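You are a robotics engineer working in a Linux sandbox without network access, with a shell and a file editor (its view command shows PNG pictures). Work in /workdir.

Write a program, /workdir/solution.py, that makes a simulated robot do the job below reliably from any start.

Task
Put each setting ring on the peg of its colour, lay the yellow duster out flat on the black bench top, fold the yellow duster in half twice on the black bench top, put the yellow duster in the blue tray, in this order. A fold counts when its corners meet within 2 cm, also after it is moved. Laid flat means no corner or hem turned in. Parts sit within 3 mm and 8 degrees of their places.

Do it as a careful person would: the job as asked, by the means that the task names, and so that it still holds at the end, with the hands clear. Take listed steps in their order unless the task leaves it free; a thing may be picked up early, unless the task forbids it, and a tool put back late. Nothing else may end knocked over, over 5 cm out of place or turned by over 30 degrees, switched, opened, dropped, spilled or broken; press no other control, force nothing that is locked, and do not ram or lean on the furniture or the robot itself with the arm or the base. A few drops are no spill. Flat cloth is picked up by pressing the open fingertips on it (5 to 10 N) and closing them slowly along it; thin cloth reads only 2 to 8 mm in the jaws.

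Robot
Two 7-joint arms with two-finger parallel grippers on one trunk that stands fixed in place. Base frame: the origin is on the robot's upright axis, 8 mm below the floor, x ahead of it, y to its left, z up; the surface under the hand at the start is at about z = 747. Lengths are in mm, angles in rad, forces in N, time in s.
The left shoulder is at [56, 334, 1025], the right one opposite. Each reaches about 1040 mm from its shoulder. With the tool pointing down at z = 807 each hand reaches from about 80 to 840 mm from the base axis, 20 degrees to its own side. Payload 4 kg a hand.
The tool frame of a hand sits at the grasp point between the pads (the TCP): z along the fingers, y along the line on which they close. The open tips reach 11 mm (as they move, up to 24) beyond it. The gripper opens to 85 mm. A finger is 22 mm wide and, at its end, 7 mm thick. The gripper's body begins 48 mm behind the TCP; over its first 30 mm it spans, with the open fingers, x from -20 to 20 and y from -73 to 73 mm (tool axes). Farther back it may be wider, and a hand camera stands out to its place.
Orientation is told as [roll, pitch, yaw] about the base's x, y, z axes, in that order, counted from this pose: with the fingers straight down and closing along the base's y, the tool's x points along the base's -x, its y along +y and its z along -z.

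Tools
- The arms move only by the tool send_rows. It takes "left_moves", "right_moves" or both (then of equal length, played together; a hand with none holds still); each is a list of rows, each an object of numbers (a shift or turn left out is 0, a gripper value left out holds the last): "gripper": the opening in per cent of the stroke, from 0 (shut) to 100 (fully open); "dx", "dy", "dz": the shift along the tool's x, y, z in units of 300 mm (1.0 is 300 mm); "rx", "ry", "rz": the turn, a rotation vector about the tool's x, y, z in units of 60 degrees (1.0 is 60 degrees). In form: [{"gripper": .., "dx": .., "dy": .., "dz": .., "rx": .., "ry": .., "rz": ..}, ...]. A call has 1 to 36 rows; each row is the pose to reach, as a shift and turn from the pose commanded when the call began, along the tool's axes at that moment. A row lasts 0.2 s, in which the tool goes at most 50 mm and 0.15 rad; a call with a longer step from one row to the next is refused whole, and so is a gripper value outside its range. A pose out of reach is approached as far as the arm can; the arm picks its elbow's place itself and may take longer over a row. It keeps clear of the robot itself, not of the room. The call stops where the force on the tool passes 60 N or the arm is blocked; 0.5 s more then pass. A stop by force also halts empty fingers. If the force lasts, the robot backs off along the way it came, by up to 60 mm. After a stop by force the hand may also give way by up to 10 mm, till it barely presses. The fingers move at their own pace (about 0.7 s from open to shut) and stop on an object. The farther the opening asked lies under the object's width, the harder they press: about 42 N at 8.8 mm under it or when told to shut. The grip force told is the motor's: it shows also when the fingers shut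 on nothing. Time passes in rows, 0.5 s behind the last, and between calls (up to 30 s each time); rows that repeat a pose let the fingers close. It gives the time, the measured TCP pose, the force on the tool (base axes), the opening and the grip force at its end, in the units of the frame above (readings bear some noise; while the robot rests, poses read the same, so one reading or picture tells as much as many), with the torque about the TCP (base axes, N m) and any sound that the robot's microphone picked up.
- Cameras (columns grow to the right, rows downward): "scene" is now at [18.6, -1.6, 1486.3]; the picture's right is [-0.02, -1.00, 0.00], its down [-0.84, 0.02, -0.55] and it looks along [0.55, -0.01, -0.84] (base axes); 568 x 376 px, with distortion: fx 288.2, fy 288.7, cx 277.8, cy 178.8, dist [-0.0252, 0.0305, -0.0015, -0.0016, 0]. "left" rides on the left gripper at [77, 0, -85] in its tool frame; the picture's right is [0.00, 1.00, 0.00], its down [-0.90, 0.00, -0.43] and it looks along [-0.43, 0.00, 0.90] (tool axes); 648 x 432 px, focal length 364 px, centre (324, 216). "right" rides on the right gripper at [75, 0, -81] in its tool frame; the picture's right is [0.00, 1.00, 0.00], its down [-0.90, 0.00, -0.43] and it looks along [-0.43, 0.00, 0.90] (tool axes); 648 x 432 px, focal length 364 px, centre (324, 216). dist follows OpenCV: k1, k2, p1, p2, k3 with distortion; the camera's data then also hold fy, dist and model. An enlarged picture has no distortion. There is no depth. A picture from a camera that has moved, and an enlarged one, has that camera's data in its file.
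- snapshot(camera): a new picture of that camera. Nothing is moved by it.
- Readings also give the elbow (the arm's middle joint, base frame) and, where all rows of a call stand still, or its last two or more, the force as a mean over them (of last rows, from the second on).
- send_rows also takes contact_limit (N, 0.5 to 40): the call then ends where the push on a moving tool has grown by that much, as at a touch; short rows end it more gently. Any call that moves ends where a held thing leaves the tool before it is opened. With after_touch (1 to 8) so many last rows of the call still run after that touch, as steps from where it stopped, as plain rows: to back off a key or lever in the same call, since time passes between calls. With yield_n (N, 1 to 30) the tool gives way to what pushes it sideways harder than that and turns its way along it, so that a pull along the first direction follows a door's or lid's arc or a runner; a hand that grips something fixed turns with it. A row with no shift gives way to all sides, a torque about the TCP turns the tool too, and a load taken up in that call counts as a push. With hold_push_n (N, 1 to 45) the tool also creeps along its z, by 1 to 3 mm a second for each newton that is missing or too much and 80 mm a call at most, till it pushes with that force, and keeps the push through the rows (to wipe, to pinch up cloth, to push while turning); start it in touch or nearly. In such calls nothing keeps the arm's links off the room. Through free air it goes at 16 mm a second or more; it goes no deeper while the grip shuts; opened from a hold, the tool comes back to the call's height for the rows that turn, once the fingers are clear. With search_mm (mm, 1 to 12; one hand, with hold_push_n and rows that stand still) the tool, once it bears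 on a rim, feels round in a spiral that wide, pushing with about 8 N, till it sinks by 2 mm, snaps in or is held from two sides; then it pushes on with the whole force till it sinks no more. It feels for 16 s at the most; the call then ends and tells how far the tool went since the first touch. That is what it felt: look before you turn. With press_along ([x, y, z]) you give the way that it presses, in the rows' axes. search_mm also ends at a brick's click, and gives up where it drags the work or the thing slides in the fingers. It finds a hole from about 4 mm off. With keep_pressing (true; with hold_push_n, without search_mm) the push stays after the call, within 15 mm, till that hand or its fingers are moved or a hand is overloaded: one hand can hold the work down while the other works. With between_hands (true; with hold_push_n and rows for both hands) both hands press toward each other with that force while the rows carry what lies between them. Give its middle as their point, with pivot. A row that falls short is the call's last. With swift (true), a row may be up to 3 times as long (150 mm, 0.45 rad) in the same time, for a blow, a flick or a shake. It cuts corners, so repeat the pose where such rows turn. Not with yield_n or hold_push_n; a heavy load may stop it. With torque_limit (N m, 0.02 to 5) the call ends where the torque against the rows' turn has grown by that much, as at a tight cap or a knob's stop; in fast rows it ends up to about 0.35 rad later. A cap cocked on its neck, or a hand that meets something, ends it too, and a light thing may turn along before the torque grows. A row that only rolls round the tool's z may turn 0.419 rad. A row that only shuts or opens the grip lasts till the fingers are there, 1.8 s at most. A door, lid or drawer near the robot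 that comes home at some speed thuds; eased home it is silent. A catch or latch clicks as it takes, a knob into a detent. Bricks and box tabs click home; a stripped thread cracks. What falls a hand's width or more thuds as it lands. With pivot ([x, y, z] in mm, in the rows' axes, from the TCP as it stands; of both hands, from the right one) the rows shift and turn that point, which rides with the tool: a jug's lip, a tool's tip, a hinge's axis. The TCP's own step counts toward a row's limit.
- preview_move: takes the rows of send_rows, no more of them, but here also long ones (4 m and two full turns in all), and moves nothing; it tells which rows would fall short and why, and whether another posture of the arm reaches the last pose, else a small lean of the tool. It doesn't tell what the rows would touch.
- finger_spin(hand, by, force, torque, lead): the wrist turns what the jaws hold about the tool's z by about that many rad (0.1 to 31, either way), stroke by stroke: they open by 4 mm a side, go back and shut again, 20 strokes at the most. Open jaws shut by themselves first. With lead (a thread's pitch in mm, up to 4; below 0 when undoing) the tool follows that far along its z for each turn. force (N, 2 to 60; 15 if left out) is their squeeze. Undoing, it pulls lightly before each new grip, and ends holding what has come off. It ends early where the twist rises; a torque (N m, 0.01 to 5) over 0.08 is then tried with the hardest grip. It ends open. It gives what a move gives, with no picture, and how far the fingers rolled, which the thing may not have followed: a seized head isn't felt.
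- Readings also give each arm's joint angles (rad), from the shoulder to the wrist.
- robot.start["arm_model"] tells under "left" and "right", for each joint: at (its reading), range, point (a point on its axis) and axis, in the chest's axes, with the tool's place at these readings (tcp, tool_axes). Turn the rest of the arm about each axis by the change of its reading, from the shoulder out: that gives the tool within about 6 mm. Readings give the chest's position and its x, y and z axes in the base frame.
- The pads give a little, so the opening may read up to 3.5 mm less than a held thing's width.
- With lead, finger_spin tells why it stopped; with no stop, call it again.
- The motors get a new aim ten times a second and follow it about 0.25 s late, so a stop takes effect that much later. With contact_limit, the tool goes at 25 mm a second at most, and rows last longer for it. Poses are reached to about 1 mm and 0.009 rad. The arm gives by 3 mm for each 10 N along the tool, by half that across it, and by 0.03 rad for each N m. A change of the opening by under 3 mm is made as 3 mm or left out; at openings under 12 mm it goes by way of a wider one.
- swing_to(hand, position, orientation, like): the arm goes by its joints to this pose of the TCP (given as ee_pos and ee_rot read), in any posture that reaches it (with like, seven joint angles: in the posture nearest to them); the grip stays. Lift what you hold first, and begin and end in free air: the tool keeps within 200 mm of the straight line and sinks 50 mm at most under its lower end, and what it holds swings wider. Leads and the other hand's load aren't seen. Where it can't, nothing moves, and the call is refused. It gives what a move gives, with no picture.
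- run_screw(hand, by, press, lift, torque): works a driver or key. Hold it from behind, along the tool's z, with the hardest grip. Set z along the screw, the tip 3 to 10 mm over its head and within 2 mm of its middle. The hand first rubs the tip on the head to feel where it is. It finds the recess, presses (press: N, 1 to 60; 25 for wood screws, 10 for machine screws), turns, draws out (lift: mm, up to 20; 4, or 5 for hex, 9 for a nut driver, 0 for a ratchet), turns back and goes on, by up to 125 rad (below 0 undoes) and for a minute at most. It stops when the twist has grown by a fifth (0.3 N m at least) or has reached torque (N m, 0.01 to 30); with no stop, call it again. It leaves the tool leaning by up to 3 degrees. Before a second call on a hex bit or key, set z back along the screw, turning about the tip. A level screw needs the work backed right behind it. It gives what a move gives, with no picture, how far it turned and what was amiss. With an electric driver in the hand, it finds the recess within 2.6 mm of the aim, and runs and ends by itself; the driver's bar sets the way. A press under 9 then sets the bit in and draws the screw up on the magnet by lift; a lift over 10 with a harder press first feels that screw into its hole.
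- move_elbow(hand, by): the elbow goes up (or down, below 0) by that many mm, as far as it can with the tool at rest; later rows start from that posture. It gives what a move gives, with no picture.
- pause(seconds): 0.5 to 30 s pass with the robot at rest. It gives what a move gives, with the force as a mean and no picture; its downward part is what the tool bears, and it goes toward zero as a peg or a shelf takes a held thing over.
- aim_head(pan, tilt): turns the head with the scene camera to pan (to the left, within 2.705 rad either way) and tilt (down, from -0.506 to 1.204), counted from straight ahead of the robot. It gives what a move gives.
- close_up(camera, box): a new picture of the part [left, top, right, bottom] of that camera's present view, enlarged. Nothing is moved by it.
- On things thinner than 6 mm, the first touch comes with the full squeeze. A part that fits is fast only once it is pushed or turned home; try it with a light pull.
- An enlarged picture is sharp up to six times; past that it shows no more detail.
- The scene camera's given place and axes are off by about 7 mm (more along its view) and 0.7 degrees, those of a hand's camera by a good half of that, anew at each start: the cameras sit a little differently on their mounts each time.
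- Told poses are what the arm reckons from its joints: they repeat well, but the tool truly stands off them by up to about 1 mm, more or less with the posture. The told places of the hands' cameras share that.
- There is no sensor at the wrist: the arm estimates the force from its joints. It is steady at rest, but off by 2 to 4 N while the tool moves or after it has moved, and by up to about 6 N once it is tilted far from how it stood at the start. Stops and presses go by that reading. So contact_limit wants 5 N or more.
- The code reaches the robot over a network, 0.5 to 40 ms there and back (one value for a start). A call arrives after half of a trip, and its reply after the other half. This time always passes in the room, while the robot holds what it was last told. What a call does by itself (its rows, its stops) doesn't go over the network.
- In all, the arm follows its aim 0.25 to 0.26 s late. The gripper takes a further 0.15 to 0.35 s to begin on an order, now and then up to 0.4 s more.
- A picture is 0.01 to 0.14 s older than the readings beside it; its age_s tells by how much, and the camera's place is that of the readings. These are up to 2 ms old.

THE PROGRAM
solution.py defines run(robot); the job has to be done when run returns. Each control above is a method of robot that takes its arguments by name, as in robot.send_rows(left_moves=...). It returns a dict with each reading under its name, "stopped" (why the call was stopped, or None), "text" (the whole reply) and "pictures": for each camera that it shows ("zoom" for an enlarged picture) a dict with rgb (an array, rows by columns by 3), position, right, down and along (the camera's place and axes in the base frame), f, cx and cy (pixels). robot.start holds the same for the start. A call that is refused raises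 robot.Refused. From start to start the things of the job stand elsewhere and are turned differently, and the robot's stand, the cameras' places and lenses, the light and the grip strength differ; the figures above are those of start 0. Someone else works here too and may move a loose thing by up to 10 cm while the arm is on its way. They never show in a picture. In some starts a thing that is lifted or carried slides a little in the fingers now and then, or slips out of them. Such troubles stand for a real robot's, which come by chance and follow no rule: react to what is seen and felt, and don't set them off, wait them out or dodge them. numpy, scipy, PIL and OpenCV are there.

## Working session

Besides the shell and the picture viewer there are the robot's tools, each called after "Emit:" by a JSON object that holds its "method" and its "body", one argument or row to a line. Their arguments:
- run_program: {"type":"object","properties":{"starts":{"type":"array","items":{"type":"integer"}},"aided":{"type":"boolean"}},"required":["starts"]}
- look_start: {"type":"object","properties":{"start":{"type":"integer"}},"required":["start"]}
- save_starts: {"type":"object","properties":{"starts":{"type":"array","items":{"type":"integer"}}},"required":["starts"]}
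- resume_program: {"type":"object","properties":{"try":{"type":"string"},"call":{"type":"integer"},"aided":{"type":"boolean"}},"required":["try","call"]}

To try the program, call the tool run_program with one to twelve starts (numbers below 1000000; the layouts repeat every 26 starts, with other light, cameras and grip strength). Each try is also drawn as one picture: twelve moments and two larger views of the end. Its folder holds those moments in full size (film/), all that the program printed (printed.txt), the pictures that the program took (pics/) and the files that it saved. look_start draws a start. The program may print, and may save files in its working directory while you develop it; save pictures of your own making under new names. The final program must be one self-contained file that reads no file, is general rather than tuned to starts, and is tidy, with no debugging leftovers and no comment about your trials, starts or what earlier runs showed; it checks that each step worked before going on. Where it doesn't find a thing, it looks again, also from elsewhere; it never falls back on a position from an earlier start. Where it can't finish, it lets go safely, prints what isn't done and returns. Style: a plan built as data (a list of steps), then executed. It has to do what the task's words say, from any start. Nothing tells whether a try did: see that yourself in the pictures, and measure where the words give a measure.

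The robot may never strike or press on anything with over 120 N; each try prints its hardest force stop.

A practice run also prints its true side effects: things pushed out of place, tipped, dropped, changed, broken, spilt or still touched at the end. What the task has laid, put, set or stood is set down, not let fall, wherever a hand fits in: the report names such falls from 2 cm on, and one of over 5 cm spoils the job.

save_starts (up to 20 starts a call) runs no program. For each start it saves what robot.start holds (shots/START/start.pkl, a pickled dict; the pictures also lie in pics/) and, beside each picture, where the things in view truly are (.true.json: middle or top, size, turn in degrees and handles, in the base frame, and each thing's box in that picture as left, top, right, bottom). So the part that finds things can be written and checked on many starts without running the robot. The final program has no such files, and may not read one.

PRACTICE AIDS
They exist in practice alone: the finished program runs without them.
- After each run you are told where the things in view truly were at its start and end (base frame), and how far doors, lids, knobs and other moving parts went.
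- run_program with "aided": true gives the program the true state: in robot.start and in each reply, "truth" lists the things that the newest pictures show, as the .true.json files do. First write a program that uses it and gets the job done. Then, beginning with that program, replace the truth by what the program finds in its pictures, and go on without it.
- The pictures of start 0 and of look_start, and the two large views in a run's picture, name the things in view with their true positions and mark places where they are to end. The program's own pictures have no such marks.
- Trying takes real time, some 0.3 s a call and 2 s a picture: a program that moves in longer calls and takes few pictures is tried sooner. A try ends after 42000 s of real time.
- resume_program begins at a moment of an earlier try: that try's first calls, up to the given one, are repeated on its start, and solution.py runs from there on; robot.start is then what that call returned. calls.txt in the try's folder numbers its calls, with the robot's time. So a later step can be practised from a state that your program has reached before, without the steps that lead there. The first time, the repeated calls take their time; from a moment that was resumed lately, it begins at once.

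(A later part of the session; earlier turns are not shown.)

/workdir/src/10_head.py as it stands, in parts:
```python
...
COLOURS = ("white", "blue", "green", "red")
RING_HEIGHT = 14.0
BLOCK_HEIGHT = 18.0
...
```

Emit:
{"method": "run_program", "body": {
  "starts": [0,1],
  "aided": true
}}

```text
start 0: the program crashed; ended at 0 s after 0 calls; force stops 0; side effects: none; picture: runs/028_start0/film.png
truly, at the start (base frame, mm): wooden peg stand middle [696.0, 267.0, 766.0], turned 75.0 degrees; white-banded setting ring middle [662.0, 454.0, 754.0], turned 118.0 degrees; blue-banded setting ring middle [471.0, 411.0, 754.0], turned -167.0 degrees; green-banded setting ring middle [348.0, 120.0, 754.0], turned -132.0 degrees; red-banded setting ring middle [406.0, 462.0, 754.0], turned -8.0 degrees; yellow duster middle [745.0, -39.0, 770.0], its own corners [[665.0, 9.0, 748.0], [665.0, -128.0, 748.0], [812.0, -10.0, 774.0], [707.0, 97.0, 748.0]], 23% lying open; black bench top top [636.0, -14.0, 747.0], turned -86.0 degrees; tray top [559.0, -272.0, 751.0], turned -99.0 degrees; blue tray middle [559.0, -272.0, 760.0], turned -99.0 degrees
truly, at the end (base frame, mm): wooden peg stand middle [696.0, 267.0, 766.0], turned 75.0 degrees; white-banded setting ring middle [662.0, 454.0, 754.0], turned 118.0 degrees; blue-banded setting ring middle [471.0, 411.0, 754.0], turned -167.0 degrees; green-banded setting ring middle [348.0, 120.0, 754.0], turned -132.0 degrees; red-banded setting ring middle [406.0, 462.0, 754.0], turned -8.0 degrees; yellow duster middle [745.0, -39.0, 770.0], its own corners [[665.0, 9.0, 748.0], [665.0, -128.0, 748.0], [812.0, -10.0, 774.0], [707.0, 97.0, 748.0]], 23% lying open; black bench top top [636.0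, -14.0, 747.0], turned -86.0 degrees; tray top [559.0, -272.0, 751.0], turned -99.0 degrees; blue tray middle [559.0, -272.0, 760.0], turned -99.0 degrees
Traceback (most recent call last):
  File "solution.py", line 910, in run
    r=Dev(robot,False); b=Bench(r)
                          ~~~~~^^^
  File "solution.py", line 486, in __init__
    self.z = USUAL_BENCH_HEIGHT
             ^^^^^^^^^^^^^^^^^^
NameError: name 'USUAL_BENCH_HEIGHT' is not defined

start 1: the program crashed; ended at 0 s after 0 calls; force stops 0; side effects: none; picture: runs/028_start1/film.png
truly, at the start (base frame, mm): wooden peg stand middle [647.0, 88.0, 753.0], turned -159.0 degrees; white-banded setting ring middle [449.0, 249.0, 741.0], turned -54.0 degrees; blue-banded setting ring middle [354.0, 320.0, 741.0], turned 133.0 degrees; green-banded setting ring middle [613.0, 334.0, 741.0], turned -107.0 degrees; red-banded setting ring middle [864.0, 133.0, 741.0], turned 12.0 degrees; yellow duster middle [693.0, -189.0, 756.0], its own corners [[619.0, -131.0, 734.0], [582.0, -246.0, 734.0], [770.0, -194.0, 736.0], [721.0, -86.0, 734.0]], 23% lying open; black bench top top [629.0, -133.0, 734.0], turned -92.0 degrees; tray top [598.0, -478.0, 738.0], turned -122.0 degrees
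truly, at the end (base frame, mm): wooden peg stand middle [647.0, 88.0, 753.0], turned -159.0 degrees; white-banded setting ring middle [449.0, 249.0, 741.0], turned -54.0 degrees; blue-banded setting ring middle [354.0, 320.0, 741.0], turned 133.0 degrees; green-banded setting ring middle [613.0, 334.0, 741.0], turned -107.0 degrees; red-banded setting ring middle [864.0, 133.0, 741.0], turned 12.0 degrees; yellow duster middle [693.0, -189.0, 756.0], its own corners [[619.0, -131.0, 734.0], [582.0, -246.0, 734.0], [770.0, -194.0, 736.0], [721.0, -86.0, 734.0]], 23% lying open; black bench top top [629.0, -133.0, 734.0], turned -92.0 degrees; tray top [598.0, -478.0, 738.0], turned -122.0 degrees
Traceback (most recent call last):
  File "solution.py", line 910, in run
    r=Dev(robot,False); b=Bench(r)
                          ~~~~~^^^
  File "solution.py", line 486, in __init__
    self.z = USUAL_BENCH_HEIGHT
             ^^^^^^^^^^^^^^^^^^
NameError: name 'USUAL_BENCH_HEIGHT' is not defined
```

```bash
cd /workdir; cat > tools/lint.py <<'E'
import dis,builtins,sys
src=open('/workdir/solution.py').read(); code=compile(src,'solution.py','exec'); g={}; exec(code,g)
def walk(c):
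    for i in dis.get_instructions(c):
        if i.opname=='LOAD_GLOBAL' and i.argval not in g and not hasattr(builtins,i.argval): print('UNDEFINED',i.argval,'in',c.co_name)
    for k in c.co_consts:
        if hasattr(k,'co_code'): walk(k)
walk(code)
E
cat > tools/exp.sh <<'E'
#!/bin/bash
# solution.py = library + harness + experiment (stdin, or the last one with "again")
cd /workdir; [ "$1" = again ] || cat > tmp/exp.py
cat src/[0-8]*.py src/dev.py tmp/exp.py > solution.py; python3 tools/lint.py
E
sed -n '/^def run/,$p' solution.py > tmp/exp.py
sed -i 's/^RING_HEIGHT = 14.0/USUAL_BENCH_HEIGHT = 745.0\nRING_HEIGHT = 14.0/' src/10_head.py; tools/exp.sh again
```

```text
(no output)
```

Emit:
{"method": "run_program", "body": {
  "starts": [0,1],
  "aided": true
}}

```text
start 0: the program ran to its end; ended at 151 s after 100 calls; force stops 0; side effects: none; picture: runs/029_start0/film.png
truly, at the start (base frame, mm): wooden peg stand middle [696.0, 267.0, 766.0], turned 75.0 degrees; white-banded setting ring middle [662.0, 454.0, 754.0], turned 118.0 degrees; blue-banded setting ring middle [471.0, 411.0, 754.0], turned -167.0 degrees; green-banded setting ring middle [348.0, 120.0, 754.0], turned -132.0 degrees; red-banded setting ring middle [406.0, 462.0, 754.0], turned -8.0 degrees; yellow duster middle [745.0, -39.0, 770.0], its own corners [[665.0, 9.0, 748.0], [665.0, -128.0, 748.0], [812.0, -10.0, 774.0], [707.0, 97.0, 748.0]], 23% lying open; black bench top top [636.0, -14.0, 747.0], turned -86.0 degrees; tray top [559.0, -272.0, 751.0], turned -99.0 degrees; blue tray middle [559.0, -272.0, 760.0], turned -99.0 degrees
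truly, at the end (base frame, mm): wooden peg stand middle [694.0, 267.0, 766.0], turned 75.0 degrees; white-banded setting ring middle [673.0, 185.0, 772.0], turned 146.0 degrees; blue-banded setting ring middle [685.0, 233.0, 772.0], turned -139.0 degrees; green-banded setting ring middle [700.0, 286.0, 772.0], turned -76.0 degrees; red-banded setting ring middle [715.0, 344.0, 772.0], turned 1.0 degrees; yellow duster middle [745.0, -39.0, 770.0], its own corners [[665.0, 9.0, 748.0], [665.0, -128.0, 748.0], [812.0, -10.0, 774.0], [707.0, 97.0, 748.0]], 23% lying open; black bench top top [636.0, -14.0, 747.0], turned -86.0 degrees; tray top [559.0, -272.0, 751.0], turned -99.0 degrees; blue tray middle [559.0, -272.0, 760.0], turned -99.0 degrees; orange rubber stop middle [480.0, 702.0, 756.0], turned -86.0 degrees; brass thumb nut middle [347.0, 744.0, 755.0], turned -86.0 degrees
z 747.1
[-0.1  0.8 -3.   0.  -0.1 -0. ] [49.7 54.7 59.7]
tray [ 558.2 -272.4]
white (array([662.2, 454.9]), 12.91, 2.43, 'white') (0.0, 3.34, 3.81)
width 25.6
held [-0.6 -0.6] -0.49 0.72 disc [-0.4 -1.1] 0.32 1.0
slide [0.  0.4 0.1] [ 0.4 -2.5  0.2]
sits white [ 0.3 -0.3] -0.11 0.85
blue (array([470.9, 411.2]), 14.79, 3.9, 'blue') (0.0, 3.33, 3.79)
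width 29.6
held [-0.1  0.5] -0.46 0.72 disc [-0.5 -0. ] 0.43 1.0
slide [0.1 0.3 0.5] [ 0.3 -3.1  0.9]
sits blue [ 0.6 -0.4] 0.0 1.0
SETBACK the green ring is no longer where it was seen
green (array([347.6, 120. ]), 15.8, 4.45, 'green') (0.0, 2.81, 3.77)
width 31.6
held [0.5 0.3] -0.06 0.7 disc [-0.3 -0.1] 0.55 1.0
slide [0.3 0.1 0. ] [ 0.2 -1.2  1.7]
sits green [-0.3 -0.1] -0.01 1.0
red (array([405.9, 461.8]), 18.85, 5.87, 'red') (0.0, 3.5, 3.66)
width 37.6
held [-0.2 -0.2] -0.18 0.82 disc [-0.9 -0. ] 0.56 0.9
slide [-0.3  0.   0.2] [ 2.2 -2.  -1. ]
sits red [-1.6  0.4] -0.05 1.0

start 1: the program ran to its end; ended at 150 s after 100 calls; force stops 0; side effects: none; picture: runs/029_start1/film.png
truly, at the start (base frame, mm): wooden peg stand middle [647.0, 88.0, 753.0], turned -159.0 degrees; white-banded setting ring middle [449.0, 249.0, 741.0], turned -54.0 degrees; blue-banded setting ring middle [354.0, 320.0, 741.0], turned 133.0 degrees; green-banded setting ring middle [613.0, 334.0, 741.0], turned -107.0 degrees; red-banded setting ring middle [864.0, 133.0, 741.0], turned 12.0 degrees; yellow duster middle [693.0, -189.0, 756.0], its own corners [[619.0, -131.0, 734.0], [582.0, -246.0, 734.0], [770.0, -194.0, 736.0], [721.0, -86.0, 734.0]], 23% lying open; black bench top top [629.0, -133.0, 734.0], turned -92.0 degrees; tray top [598.0, -478.0, 738.0], turned -122.0 degrees
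truly, at the end (base frame, mm): wooden peg stand middle [648.0, 89.0, 753.0], turned -160.0 degrees; white-banded setting ring middle [727.0, 118.0, 759.0], turned -54.0 degrees; blue-banded setting ring middle [681.0, 100.0, 759.0], turned 12.0 degrees; green-banded setting ring middle [629.0, 82.0, 759.0], turned -126.0 degrees; red-banded setting ring middle [573.0, 61.0, 759.0], turned 4.0 degrees; yellow duster middle [693.0, -189.0, 756.0], its own corners [[619.0, -131.0, 734.0], [582.0, -246.0, 734.0], [770.0, -194.0, 736.0], [721.0, -86.0, 734.0]], 23% lying open; black bench top top [629.0, -133.0, 734.0], turned -92.0 degrees; tray top [598.0, -478.0, 738.0], turned -122.0 degrees; brass thumb nut middle [420.0, 651.0, 742.0], turned -92.0 degrees; blue tray middle [598.0, -478.0, 746.0], turned -122.0 degrees; orange rubber stop middle [548.0, 596.0, 742.0], turned -92.0 degrees; blue push knob middle [418.0, 721.0, 747.0], turned -92.0 degrees; brass thumb nut middle [613.0, 593.0, 742.0], turned -92.0 degrees
z 732.95
[-1.5 -2.6  2.9  0.2  0.  -0.1] [50.1 55.1 60.1]
tray [ 597.1 -478.5]
white (array([450. , 248.9]), 12.87, 2.59, 'white') (0.2, 2.94, 2.93)
width 25.7
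held [-0.6  0.5] -0.6 0.83 disc [-0.2  0.2] -0.31 1.0
slide [ 0.4 -0.6  0.2] [-0.1 -1.2  1.8]
sits white [ 0.9 -0.3] -0.01 0.65
blue (array([354.7, 320.5]), 14.97, 3.94, 'blue') (0.1, 4.91, 2.79)
width 29.5
held [0.3 0.2] -0.61 0.81 disc [ 0.2 -0. ] -0.12 0.97
slide [ 0.7 -0.6  0.2] [-1.1  0.4  0. ]
sits blue [ 1.2 -0.8] -0.12 0.99
green (array([613.5, 334.2]), 15.91, 4.39, 'green') (0.0, 3.15, 2.83)
width 31.7
held [0.1 0.2] -0.18 0.91 disc [0.9 0.2] -0.14 1.0
slide [-0.4  0.3  0.6] [ 0.2  1.3 -1. ]
sits green [0.5 0.7] -0.09 1.0
red (array([865.4, 133.5]), 18.86, 5.6, None) (0.5, 2.9, 2.76)
width 37.7
held [0.2 0.4] -0.3 0.84 disc [0.6 0.8] -0.33 0.83
slide [0.2 0.4 0.2] [-1.6 -1.7  1.4]
sits red [1.4 1.4] -0.0 1.0
```

```bash
cd /workdir; grep -n snapshot runs/029_start0/log.txt | tail -14 | cut -c1-40 | tr '\n' ' '; ls runs/029_start0/pics | grep png | tr '\n' ' '
```

```text
50:>> 50 snapshot {'camera': 'left'} 52:>> 52 snapshot {'camera': 'left'} 54:>> 54 snapshot {'camera': 'left'} 58:>> 58 snapshot {'camera': 'left'} 65:>> 65 snapshot {'camera': 'left'} 67:>> 67 snapshot {'camera': 'left'} 72:>> 72 snapshot {'camera': 'left'} 74:>> 74 snapshot {'camera': 'left'} 78:>> 78 snapshot {'camera': 'left'} 83:>> 83 snapshot {'camera': 'left'} 85:>> 85 snapshot {'camera': 'left'} 87:>> 87 snapshot {'camera': 'left'} 91:>> 91 snapshot {'camera': 'left'} 99:>> 99 snapshot {'camera': 'left'} 000_left.png 000_right.png 000_scene.png 006_scene.png 007_scene.png 019_zoom.png 020_zoom.png 021_zoom.png 023_left.png 026_left.png 028_left.png 031_left.png 033_left.png 036_zoom.png 039_right.png 042_zoom.png 043_zoom.png 045_left.png 048_left.png 053_left.png 062_left.png 065_left.png 067_left.png 072_left.png 080_left.png 083_left.png 085_zoom.png 086_zoom.png 089_left.png 091_left.png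 096_left.png 101_left.png 104_left.png 106_left.png 111_left.png 120_left.png 
```

```bash
cd /workdir && ls && ls src tools runs | head -100 && cat src/10_head.py src/20_arms.py src/30_views.py
```

```text
__pycache__
pics
runs
shots
solution.py
src
start0
tmp
tools
runs:
002_start0
003_start0
004_start0
005_start0
006_start3
007_start3
008_start3
009_start3
010_start3
011_start3
012_start3
013_start3
014_start3
015_start3
016_start3
017_start3
018_start3
019_start3
020_start3
021_start3
022_start3
023_start3
024_start3
025_start3
026_start3
027_start0
027_start1
027_start2
027_start4
027_start5
027_start6
027_start7
027_start8
028_start0
028_start1
029_start0
029_start1

src:
10_head.py
20_arms.py
30_views.py
40_finding.py
50_bench.py
60_rings.py
70_cloth.py
base0.py
dev.py

tools:
data.py
exp.sh
last.sh
lint.py
mont.py
import itertools
from collections import namedtuple

import cv2
import numpy as np
from scipy import ndimage
from scipy.optimize import least_squares
from scipy.spatial.transform import Rotation

HANDS = ("left", "right")
SHOULDER = {"left": np.array([60.0, 330.0]), "right": np.array([60.0, -330.0])}
SHOULDER_HEIGHT, UPPER_ARM, FOREARM, HAND_LENGTH = 1025.0, 421.0, 314.0, 310.0
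FINGERS_DOWN = np.diag([-1.0, 1.0, -1.0])
UP = np.array([0.0, 0.0, 1.0])
STROKE = 85.0
TIP = 24.5

COLOURS = ("white", "blue", "green", "red")
USUAL_BENCH_HEIGHT = 745.0
RING_HEIGHT = 14.0
BLOCK_HEIGHT = 18.0
STAND_HEIGHT = 38.0
TRAY_HEIGHT = 25.0

# hue, half the width of its range (degrees) and least saturation
HUES = {"red": (358, 16, 0.35), "green": (135, 40, 0.25), "blue": (218, 28, 0.3),
        "yellow": (51, 12, 0.45), "wood": (30, 9, 0.25), "warm": (40, 28, 0.2)}


class Setback(Exception):
    """A step did not come off; it may be tried again."""


def unit(v):
    v = np.asarray(v, float)
    return v / max(np.linalg.norm(v), 1e-9)


def heading(v):
    return float(np.arctan2(v[1], v[0]))


def toward(angle):
    return np.array([np.cos(angle), np.sin(angle)])


def left_of(v):
    return np.array([-v[1], v[0]])


def wrap(angle):
    return (angle + np.pi) % (2 * np.pi) - np.pi


def dist(a, b):
    return float(np.linalg.norm(np.asarray(a, float) - np.asarray(b, float)))

def hull_of(points):
    return cv2.convexHull(np.asarray(points, np.float32))[:, 0].astype(float)


def box_round(points):
    """The corners of the smallest rectangle round the points, anticlockwise."""
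    corners = cv2.boxPoints(cv2.minAreaRect(np.asarray(points, np.float32))).astype(float)
    return corners[np.argsort([heading(c) for c in corners - corners.mean(axis=0)])]


def gap(outlines, points):
    """The least distance from the points to the outlines; below 0 if one lies within."""
    return min((-cv2.pointPolygonTest(np.float32(outline), (float(x), float(y)), True)
                for outline in outlines for x, y in np.reshape(points, (-1, 2))), default=1e3)


def circle(xy, radius):
    return xy + radius * toward(np.linspace(0, 2 * np.pi, 16, endpoint=False)).T



# ---------------------------------------------------------------------------------------------
# Moving the arms
# ---------------------------------------------------------------------------------------------

def pose(xy, z, yaw, lean=(0.0, 0.0)):
    """A tool pose as six numbers. The yaw is not wrapped, so that it tells the wrist's winding;
    lean is the way (base x, y) in which the hand's body tips from the vertical, in rad."""
    return np.array([xy[0], xy[1], z, yaw, lean[0], lean[1]], float)


def axes_of(p):
    tip_over = Rotation.from_rotvec([-p[5], p[4], 0.0])
    return (tip_over * Rotation.from_euler("z", p[3])).as_matrix() @ FINGERS_DOWN


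def shifted(p, dxy=(0.0, 0.0), dz=0.0):
    return p + np.array([dxy[0], dxy[1], dz, 0.0, 0.0, 0.0])


def easy_yaw(hand, xy):
    """The yaw at which the wrist is in the middle of its range."""
    return np.pi + heading(np.asarray(xy)[:2] - SHOULDER[hand])


def wound(hand, xy, yaw):
    """The same yaw, counted so that it lies in the wrist's range."""
    middle = easy_yaw(hand, xy)
    return middle + wrap(yaw - middle)


def ease(hand, p):
    """Roughly by how many mm the arm stays within its limits at this pose."""
    fingers = axes_of(p)[:, 2]
    wrist = p[:3] - HAND_LENGTH * fingers
    span = wrist - [*SHOULDER[hand], SHOULDER_HEIGHT]
    reach, line = np.linalg.norm(span), unit(span)
    along = np.clip((FOREARM ** 2 + reach ** 2 - UPPER_ARM ** 2) / (2 * FOREARM * reach), -1, 1)
    forearm = along * line - np.sqrt(1 - along ** 2) * unit(UP - line[2] * line)
    bend = np.arccos(np.clip(forearm @ fingers, -1, 1))
    twist = abs(p[3] - easy_yaw(hand, wrist))
    return min(reach - 260, 728 - reach, 300 * (1.98 - bend), 150 * (2.95 - twist))


class Arms:
    """Moves the hands through poses given in the base frame."""

    def __init__(self, robot):
        self.robot = robot
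        self.state = robot.start

    def call(self, control, **arguments):
        try:
            self.state = getattr(self.robot, control)(**arguments)
        except self.robot.Refused as refusal:
            raise Setback(f"{control} was refused: {refusal}")
        return self.state

    def position(self, hand):
        return np.array(self.state[hand + "_ee_pos"], float)

    def axes(self, hand):
        return Rotation.from_euler("xyz", self.state[hand + "_ee_rot"]).as_matrix() @ FINGERS_DOWN

    def width(self, hand):
        return self.state[hand + "_width"]

    def force(self, hand):
        return np.array(self.state.get(hand + "_mean force", self.state[hand + "_contact_force"]))

    def pose(self, hand):
        place, axes = self.position(hand), self.axes(hand)
        back = -axes[:, 2]
        lean = unit(back[:2]) * np.arccos(np.clip(back[2], -1, 1))
        upright = Rotation.from_rotvec([lean[1], -lean[0], 0.0]).as_matrix() @ axes
        roll = self.state[hand + "_joint angles"][6]
        rough = easy_yaw(hand, place) + (roll if hand == "right" else -roll)
        return pose(place, place[2], rough + wrap(heading(-upright[:, 0]) - rough), lean)

    def row(self, hand, target, opening):
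        axes = self.axes(hand)
        shift = axes.T @ (target[:3] - self.position(hand)) / 300
        turn = Rotation.from_matrix(axes.T @ axes_of(target)).as_rotvec() / (np.pi / 3)
        row = dict(zip(("dx", "dy", "dz", "rx", "ry", "rz"), map(float, [*shift, *turn])))
        if opening is not None:
            row["gripper"] = float(np.clip(100 * opening / STROKE, 0, 100))
        return row

    def follow(self, ways, step=42.0, turn=0.14, opening=None, **options):
        """Takes each hand in `ways` along its list of poses, in step with the other.
        Returns why the motion was stopped, or None."""
        hands = list(ways)
        knots = np.array([[self.pose(h), *ways[h]] for h in hands]).transpose(1, 0, 2)
        track = []
        for a, b in zip(knots, knots[1:]):
            rows = max(np.linalg.norm((b - a)[:, :3], axis=1).max() / step,
                       np.linalg.norm((b - a)[:, 3:], axis=1).max() / turn, 1)
            track.extend(np.linspace(a, b, int(np.ceil(rows)) + 1)[1:])
        for first in range(0, len(track), 36):
            part = track[first:first + 36]
            moves = {h + "_moves": [self.row(h, p[i], opening) for p in part]
                     for i, h in enumerate(hands)}
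            stopped = self.call("send_rows", **moves, **options)["stopped"]
            if stopped and "contact_limit" in options:
                return stopped
            if stopped:
                raise Setback(stopped)
            for i, h in enumerate(hands):
                miss = self.pose(h) - part[-1][i]
                if np.linalg.norm(miss[:3]) > 18 or np.linalg.norm(miss[3:]) > 0.1:
                    raise Setback(f"the {h} hand fell short of its pose")
            if first + 36 < len(track):
                rest = {h: [p[i] for p in track[first + 36:]] for i, h in enumerate(hands)}
                return self.follow(rest, step * 1.01, turn * 1.01, opening, **options)
        return None

    def move(self, hand, *poses, **options):
        return self.follow({hand: poses}, **options)

    def settle(self, targets, within=0.4):
        """Corrects the small errors that a move leaves."""
        for _ in range(3):
            off = {h: [p] for h, p in targets.items() if dist(self.position(h), p[:3]) > within}
            if not off:
                return
            self.follow(off)

    def rise(self, hands, by, **options):
        return self.follow({h: [shifted(self.pose(h), dz=by)] for h in hands}, **options)

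    def grip(self, hands, *openings, **options):
        rows = [{"gripper": float(np.clip(100 * w / STROKE, 0, 100))} for w in openings]
        return self.call("send_rows", **{h + "_moves": rows for h in hands}, **options)

# ---------------------------------------------------------------------------------------------
# Pictures
# ---------------------------------------------------------------------------------------------

class View:
    """A white-balanced picture and where it was taken from. `error` is the camera's
    misplacement (a shift and a turn) in the axes `mount` of what carries it."""

    def __init__(self, picture, mount, error):
        self.told_place = np.array(picture["position"], float)
        self.told_axes = np.column_stack([picture[k] for k in ("right", "down", "along")])
        self.mount, self.error = mount, error
        self.lens = np.array([[picture["f"], 0, picture["cx"] - 0.5],
                              [0, picture.get("fy", picture["f"]), picture["cy"] - 0.5],
                              [0, 0, 1]])
        rgb = np.ascontiguousarray(picture["rgb"])
        if "dist" in picture:
            rgb = cv2.undistort(rgb, self.lens, np.array(picture["dist"], float))
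        rgb = rgb.astype(np.float32)
        grey = rgb[rgb.min(axis=2) > 0.75 * rgb.max(axis=2) + 3]
        cast = np.median(grey, axis=0) if len(grey) > 2000 else np.ones(3, np.float32)
        self.rgb = rgb * (cast.mean() / cast)

    @property
    def place(self):
        return self.told_place + self.mount @ self.error[:3]

    @property
    def axes(self):
        return Rotation.from_rotvec(self.mount @ self.error[3:]).as_matrix() @ self.told_axes

    def pixels(self, xy, z):
        xy = np.asarray(xy, float)
        points = np.concatenate([xy, np.full((*xy.shape[:-1], 1), z)], axis=-1)
        seen = (points - self.place) @ self.axes @ self.lens.T
        return seen[..., :2] / np.maximum(seen[..., 2:], 1.0)

    def ground(self, pixel, z):
        ray = self.axes @ np.linalg.solve(self.lens, [pixel[0], pixel[1], 1.0])
        return (self.place + ray * (z - self.place[2]) / ray[2])[:2]

    def lifted(self, xy, z, other_z):
        """Where a thing taken to be at xy, z is if its height is other_z."""
        return self.ground(self.pixels(xy, z), other_z)


class Plan:
    """A view redrawn as a map of the level z: columns run along x, rows along y."""

    def __init__(self, view, middle, half, z, scale=1.0):
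        self.view, self.z, self.scale = view, z, scale
        self.origin = np.asarray(middle, float)[:2] - half
        steps = np.arange(int(2 * half * scale) + 1) / scale
        self.grid = np.stack(np.meshgrid(steps, steps), axis=-1) + self.origin
        at = view.pixels(self.grid, z).astype(np.float32)
        self.seen = ((at > 1) & (at < np.array(view.rgb.shape[1::-1]) - 2)).all(axis=2)
        self.rgb = cv2.remap(view.rgb, at, None, cv2.INTER_LINEAR, None, cv2.BORDER_REPLICATE)
        smooth = cv2.GaussianBlur(self.rgb, (0, 0), 0.8)
        self.hue, self.saturation, self.value = cv2.split(cv2.cvtColor(smooth, cv2.COLOR_RGB2HSV))

    def cells(self, xy):
        return (np.asarray(xy, float) - self.origin) * self.scale

    def coloured(self, colour):
        hue, spread, saturation = HUES[colour]
        near = np.abs((self.hue - hue + 180) % 360 - 180) < spread
        return near & (self.saturation > saturation) & (self.value > 22) & self.seen

    def disc(self, across):
        size = 2 * int(across * self.scale / 2) + 1
        return cv2.getStructuringElement(cv2.MORPH_ELLIPSE, (size, size))

    def shaped(self, mask, operation, across):
        return cv2.morphologyEx(mask.astype(np.uint8), operation, self.disc(across)) > 0

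    def inside(self, polygon):
        mask = np.zeros(self.seen.shape, np.uint8)
        return cv2.fillPoly(mask, [np.round(self.cells(polygon)).astype(np.int32)], 1) > 0

    def area(self, mask):
        return mask.sum() / self.scale ** 2

    def patches(self, mask, least):
        """The connected parts of a mask that cover `least` mm² or more, the largest first."""
        count, labels, stats, _ = cv2.connectedComponentsWithStats(mask.astype(np.uint8))
        areas = stats[:, cv2.CC_STAT_AREA] / self.scale ** 2
        return [labels == i for i in np.argsort(-areas) if i and areas[i] >= least]

    def sample(self, image, xy):
        at = self.cells(xy).astype(np.float32)
        return cv2.remap(image, at, None, cv2.INTER_LINEAR, None, cv2.BORDER_REPLICATE)


class Eyes:
    """Takes pictures, and learns how each camera truly sits."""

    def __init__(self, robot, arms):
        self.robot, self.arms = robot, arms
        self.errors = {camera: np.zeros(6) for camera in ("scene", *HANDS)}
        self.last = {}
        for camera, picture in robot.start["pictures"].items():
            self.keep(camera, picture)

    def mount(self, camera):
        if camera == "scene":
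            return np.zeros(3), np.eye(3)
        return self.arms.position(camera), self.arms.axes(camera)

    def keep(self, camera, picture):
        origin, mount = self.mount(camera)
        self.last[camera] = origin, View(picture, mount, self.errors[camera])
        return self.last[camera][1]

    def whole(self, camera):
        return self.keep(camera, self.robot.snapshot(camera=camera)["pictures"][camera])

    def close(self, camera, xy, z, half):
        """An enlarged view of everything within `half` mm of a point."""
        (origin, mount), (then, view) = self.mount(camera), self.last[camera]
        rim = np.array([[*p, z] for p in circle(xy, half)])
        rim = then + (rim - origin) @ mount @ view.mount.T
        at = np.array([view.pixels(p[:2], p[2]) for p in rim])
        full = np.array(view.rgb.shape[1::-1])
        size = full * np.clip((np.ptp(at, axis=0) / full).max(), 1 / 6, 1)
        first = np.clip((at.min(axis=0) + at.max(axis=0) - size) / 2, 0, full - size)
        box = [int(round(v)) for v in (*first, *(first + size))]
        picture = self.robot.close_up(camera=camera, box=box)["pictures"]["zoom"]
        return View(picture, mount, self.errors[camera])

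    def seat(self, hand):
        """A hand camera's place and its line of sight, in the tool's axes."""
        origin, view = self.last[hand]
        return view.mount.T @ (view.place - origin), view.mount.T @ view.axes[:, 2]

    def calibrate(self, camera, misfit, unknowns=()):
        """Sets the camera's error, and returns the unknowns, that make misfit(unknowns) least."""
        error = self.errors[camera]
        usual = np.repeat([7.0, 0.012] if camera == "scene" else [4.0, 0.007], 3)

        def residuals(guess):
            error[:] = guess[:6] * usual
            return np.r_[guess[:6], np.ravel(misfit(guess[6:])) / 0.5]

        best = least_squares(residuals, np.r_[error / usual, unknowns], loss="soft_l1").x
        residuals(best)
        return best[6:]
```

```bash
cd /workdir && cat src/40_finding.py src/50_bench.py
```

```text
# ---------------------------------------------------------------------------------------------
# Finding things in pictures
# ---------------------------------------------------------------------------------------------

Round = namedtuple("Round", "xy radius support")
Ring = namedtuple("Ring", "xy radius bore colour")


def rim_near(plan, xy, radius, slack):
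    """The circle along the sharpest edge within `slack` mm of the given one; its support is the
    share of the way round on which that edge was found."""
    ways = toward(np.linspace(0, 2 * np.pi, 120, endpoint=False)).T
    for reach in (slack, min(slack, 1.0)):
        radii = np.arange(max(radius - reach - 0.5, 0), radius + reach + 0.5, 0.05)
        strip = plan.sample(plan.rgb, xy + ways[:, None] * radii[:, None])
        steep = np.linalg.norm(ndimage.gaussian_filter1d(strip, 5, axis=1, order=1), axis=2)
        edge = xy + ways * radii[steep.argmax(axis=1), None]
        fit = least_squares(lambda c: np.linalg.norm(edge - c[:2], axis=1) - c[2],
                            [*xy, np.median(np.linalg.norm(edge - xy, axis=1))],
                            loss="cauchy", f_scale=0.25)
        xy, radius = fit.x[:2], fit.x[2]
    return Round(xy, radius, float(np.mean(np.abs(fit.fun) < 0.5)))


def as_round(plan, patch):
    return plan.grid[patch].mean(axis=0), np.sqrt(plan.area(patch) / np.pi)


def pale(plan):
    """What is colourless and clearly brighter than the bench about it."""
    dim = cv2.GaussianBlur(plan.rgb.min(axis=2), (0, 0), 0.8)
    bench = ndimage.grey_opening(dim, size=int(48 * plan.scale))
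    return (dim > np.minimum(1.3 * bench + 8, bench + 50)) & (plan.saturation < 0.2) & plan.seen


def peg_discs(plan):
    """The coloured discs round the pegs' feet, by colour."""
    wood, discs = plan.coloured("wood"), {}
    for colour in ("red", "green", "blue", "white"):
        mask = pale(plan) if colour == "white" else plan.coloured(colour)
        mask = plan.shaped(ndimage.binary_fill_holes(mask), cv2.MORPH_OPEN, 7)
        for patch in plan.patches(mask, 400):
            xy, radius = as_round(plan, plan.inside(hull_of(plan.grid[patch])))
            border = np.abs(np.linalg.norm(plan.grid - xy, axis=2) - radius - 4) < 2
            if radius < 32 and wood[border].mean() > 0.5 and plan.seen[border].all():
                rim = rim_near(plan, xy, radius, 3.0)
                if rim.support > 0.6 and all(dist(xy, d.xy) > 30 for d in discs.values()):
                    discs[colour] = rim
    return discs


def band_colour(plan, xy, radius):
    """The colour on the side of a ring that faces the camera; None if it does not show."""
    facing = heading(plan.view.place[:2] - xy)
    side = np.array([[plan.view.lifted(xy + radius * toward(facing + a), plan.z - below, plan.z)
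                      for a in np.linspace(-0.7, 0.7, 15)] for below in (5, 7, 9)])
    if np.linalg.norm(side[1] - xy, axis=1).max() < radius + 1.5:
        return None
    share = {c: plan.sample(plan.coloured(c).astype(np.float32), side).mean()
             for c in COLOURS if c != "white"}
    best = max(share, key=share.get)
    return best if share[best] > 0.3 else "white" if share[best] < 0.1 else None


def loose_rings(plan):
    """The rings that lie on the bench: pale, round and with a dark bore."""
    rings, bright = [], pale(plan)
    whole = plan.shaped(ndimage.binary_fill_holes(bright), cv2.MORPH_OPEN, 14)
    for patch in plan.patches(whole, 350):
        middle, size = as_round(plan, patch)
        dark = patch & (plan.value < 0.72 * np.median(plan.value[patch]))
        holes = [as_round(plan, hole) for hole in
                 plan.patches(plan.shaped(dark, cv2.MORPH_OPEN, 3), 12)]
        holes = [(xy, bore) for xy, bore in holes if dist(xy, middle) < 7 and bore < 0.5 * size]
        if size > 27 or not holes:
            continue
        xy, bore = holes[0]
        outline = patch & ~ndimage.binary_erosion(patch)
        rough = np.percentile(np.linalg.norm(plan.grid[outline] - xy, axis=1), 25)
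        rim = rim_near(plan, xy, rough, 1.5)
        if rim.support > 0.55 and dist(rim.xy, xy) < 1.5:
            rings.append(Ring(rim.xy, rim.radius, bore, band_colour(plan, rim.xy, rim.radius)))
    return rings


def front_edge(plan):
    """A point on the bench's front edge and the way from there onto the bench. The top's front
    face shows as a thin dark line."""
    ys = np.arange(-330.0, 331.0, 10.0)
    xs = np.arange(150.0, 420.0)
    found = []
    for slope in np.arange(-0.3, 0.3, 0.004):
        lines = np.stack([xs[:, None] + slope * ys, np.tile(ys, (len(xs), 1))], axis=-1)
        shade = np.log(plan.sample(plan.value, lines) + 5)
        dip = np.median(np.minimum(shade[:-20], shade[20:]) - shade[10:-10], axis=1)
        found.append((dip.max(), xs[10 + dip.argmax()], slope))
    _, x, slope = max(found)
    return np.array([x + 5, 0.0]), unit([1.0, -slope])


def tray_outline(plan):
    """The corners of the tray's rim, from a map of the rim's level."""
    blue = ndimage.binary_fill_holes(plan.shaped(plan.coloured("blue"), cv2.MORPH_CLOSE, 9))
    for patch in plan.patches(plan.shaped(blue, cv2.MORPH_OPEN, 9), 15000)[:1]:
        eye = plan.view.place
        foot = eye[:2] + (plan.grid - eye[:2]) * (1 - TRAY_HEIGHT / (eye[2] - plan.z + TRAY_HEIGHT))
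        patch &= plan.sample(patch.astype(np.float32), foot) > 0.5
        return box_round(plan.grid[patch])
    return None


# ---------------------------------------------------------------------------------------------
# The workplace
# ---------------------------------------------------------------------------------------------

REST = {"left": pose((330, 400), 1030, np.pi), "right": pose((330, -400), 1030, np.pi)}
REST_JOINTS = {"left": [-0.25, 0.15, 0, 1.9, 0, 1.1, 0], "right": [0.25, 0.15, 0, 1.9, 0, 1.1, 0]}
DISTRICTS = [(x, y) for y in (340, 0, -340) for x in (740, 440)]
CLEAR_HEIGHT = 115.0


class Bench:
    """The robot at its bench, and what it has found out so far."""

    def __init__(self, robot):
        self.arms = Arms(robot)
        self.eyes = Eyes(robot, self.arms)
        self.z = USUAL_BENCH_HEIGHT
        self.front = None
        self.outlines = {}
        self.pegs = {}
        self.rings = {}
        self.landmarks = []
        self.ring_hand = None

    def level(self, height):
        """The TCP's z at which the shut fingertips are that high over the bench."""
        return self.z + TIP + height

    def others(self, *names):
        return [outline for name, outline in self.outlines.items() if name not in names]

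    def onto_bench(self, points):
        """How far the nearest of the points lies behind the front edge."""
        point, inward = self.front
        return float(((np.reshape(points, (-1, 2)) - point) @ inward).min())

    def go(self, targets, height=CLEAR_HEIGHT, **options):
        """Takes hands to poses by way of a height that clears what stands on the bench."""
        def raised(p):
            return shifted(p, dz=max(0.0, self.level(height) - p[2]))

        self.arms.follow({h: [raised(self.arms.pose(h)), raised(p), p]
                          for h, p in targets.items()}, **options)

    def rest(self):
        """Takes both hands out of the way, with the elbows up and the wrists unwound."""
        away = {h: REST[h] for h in HANDS if dist(self.arms.position(h), REST[h][:3]) > 20}
        if away:
            self.go(away)
        for hand in HANDS:
            if np.abs(np.array(self.arms.state[hand + "_joint angles"])[[2, 4, 6]]).max() > 0.9:
                self.unwind(hand)

    def unwind(self, hand):
        self.arms.call("swing_to", hand=hand, position=REST[hand][:3].tolist(),
                       orientation=[0, 0, float(np.pi)], like=REST_JOINTS[hand])

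    def look_down(self, hand, xy, distance, spin=0.0):
        """Points a hand's camera at a place, from as nearly the wanted side as the arm can."""
        seat, sight = self.eyes.seat(hand)
        choices = []
        for lean, turn in itertools.product(np.arange(-0.3, 0.8, 0.15), (0, -0.5, 0.5, -1.2, 1.2, 2.4)):
            p = pose(xy, self.z, easy_yaw(hand, xy) + spin + turn,
                     lean * unit(SHOULDER[hand] - xy))
            p[:3] -= axes_of(p) @ (seat + distance * sight)
            p[2] = max(p[2], self.level(CLEAR_HEIGHT - 15))
            choices.append((min(ease(hand, p), 45) - 8 * abs(lean - 0.2) - 8 * abs(turn), p))
        self.go({hand: max(choices, key=lambda c: c[0])[1]})
        return self.eyes.whole(hand)

    def search(self, near=None):
        """Pictures of the bench, part by part: by the head first, then by the hands."""
        districts = sorted(map(np.array, DISTRICTS), key=lambda d: 0 if near is None else dist(d, near))
        self.rest()
        for xy in districts:
            yield self.eyes.close("scene", xy, self.z, 240), xy
        for xy in districts:
            hand = "left" if xy[1] >= 0 else "right"
            yield self.look_down(hand, xy, 420), xy
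            self.rest()

    def note_pegs(self, pegs):
        self.pegs = pegs
        ends = [pegs[COLOURS[0]], pegs[COLOURS[-1]]]
        along = unit(ends[1].xy - ends[0].xy)
        half = max(peg.radius for peg in pegs.values()) + 9
        self.outlines["stand"] = hull_of([end.xy + s * (end.radius + 6) * along + t * half * left_of(along)
                                          for end, s in zip(ends, (-1, 1)) for t in (-1, 1)])


def get_ready(bench):
    for hand in HANDS:
        bench.unwind(hand)
    bench.arms.call("aim_head", pan=0.0, tilt=0.95)
    bench.front = front_edge(Plan(bench.eyes.whole("scene"), (350, 0), 400, bench.z, 0.7))


def feel_bench(bench):
    """Measures the bench's height by touching it, with each hand, where it is bare."""
    plan = Plan(bench.eyes.whole("scene"), (550, 0), 450, bench.z, 0.5)
    shade = plan.value / np.median(plan.value)
    bare = (plan.saturation < 0.3) & (shade < 1.5) & (shade > 0.6)
    room = ndimage.distance_transform_edt(bare).astype(np.float32) / plan.scale
    arms, heights = bench.arms, []
    for hand in HANDS:
        side = np.sign(SHOULDER[hand][1])
        spots = np.array([[(x, side * y) for x in range(400, 600, 25) for y in range(0, 350, 25)
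                           if bench.onto_bench((x, y)) > 80]], float)
        xy = spots[0, plan.sample(room, spots).argmax()]
        over = pose(xy, bench.level(35), easy_yaw(hand, xy))
        bench.go({hand: over}, opening=0)
        if not arms.move(hand, shifted(over, dz=-80), step=4, contact_limit=6):
            raise Setback("the bench was not felt")
        arms.grip([hand], *[0] * 5, hold_push_n=6)
        heights.append(arms.position(hand)[2] - TIP)
        bench.rest()
    bench.z = np.mean(heights) if np.ptp(heights) < 3 else min(heights)


def find_stand(bench):
    """Finds the pegs and measures them from several sides, which calibrates the hand's camera."""
    z = bench.z + BLOCK_HEIGHT
    for view, xy in bench.search():
        discs = peg_discs(Plan(view, xy, 300, z))
        if len(discs) >= 2:
            break
    else:
        raise Setback("the peg stand was not found")
    middle = np.mean([disc.xy for disc in discs.values()], axis=0)
    bench.rest()
    from_head = Plan(bench.eyes.close("scene", middle, z, 170), middle, 190, z, 2)
    hand = bench.ring_hand = min(HANDS, key=lambda h: dist(SHOULDER[h], middle))
    out, sightings, radii = unit(middle - SHOULDER[hand]), [], {}
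    for spin, ahead, aside, distance in ((0, 0, 0, 290), (1.5, -50, 0, 240), (0, -20, 60, 240),
                                         (0, -20, -60, 240), (-1.5, -50, 0, 240)):
        view = bench.look_down(hand, middle + ahead * out + aside * left_of(out), distance, spin)
        discs = peg_discs(Plan(view, middle, 180, z, 2))
        sightings += [(view, COLOURS.index(c), view.pixels(d.xy, z)) for c, d in discs.items()]
        radii.update({c: d.radius for c, d in discs.items()})
        if len(discs) == len(COLOURS):
            middle = np.mean([disc.xy for disc in discs.values()], axis=0)

    def misfit(pegs):
        return [view.ground(pixel, z) - pegs[2 * i:2 * i + 2] for view, i, pixel in sightings]

    if len(radii) < len(COLOURS) or len(sightings) < 12:
        raise Setback("the pegs were not seen well enough")
    pegs = bench.eyes.calibrate(hand, misfit, np.tile(middle, len(COLOURS)))
    if np.percentile(np.abs(misfit(pegs)), 90) > 1.5:
        raise Setback("the pictures of the pegs disagree")
    bench.note_pegs({c: Round(pegs[2 * i:2 * i + 2], radii[c], 1.0) for i, c in enumerate(COLOURS)})
    bench.landmarks = [(from_head.view, from_head.view.pixels(d.xy, z), bench.pegs[c].xy, z)
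                       for c, d in peg_discs(from_head).items()]
    calibrate_head(bench)


def calibrate_head(bench):
    """Fits the head's camera to the things that the hand's camera has measured as well."""
    def misfit(_):
        return [view.ground(pixel, z) - xy for view, pixel, xy, z in bench.landmarks]

    if bench.landmarks:
        bench.eyes.calibrate("scene", misfit)


def find_tray(bench):
    z = bench.z + TRAY_HEIGHT
    for view, xy in bench.search(near=(600, -400)):
        rough = tray_outline(Plan(view, xy, 400, z, 0.6))
        if rough is None:
            continue
        for _ in range(2):
            middle = rough.mean(axis=0)
            hand = min(HANDS, key=lambda h: dist(SHOULDER[h], middle))
            bench.arms.grip([hand], 0)
            plan = Plan(bench.look_down(hand, middle + 45 * unit(SHOULDER[hand] - middle), 480),
                        middle, 320, z)
            rough = tray_outline(plan)
            if rough is None:
                break
            if dist(rough.mean(axis=0), middle) < 35:
                bench.outlines["tray"] = rough
                return
    raise Setback("the blue tray was not found")
```

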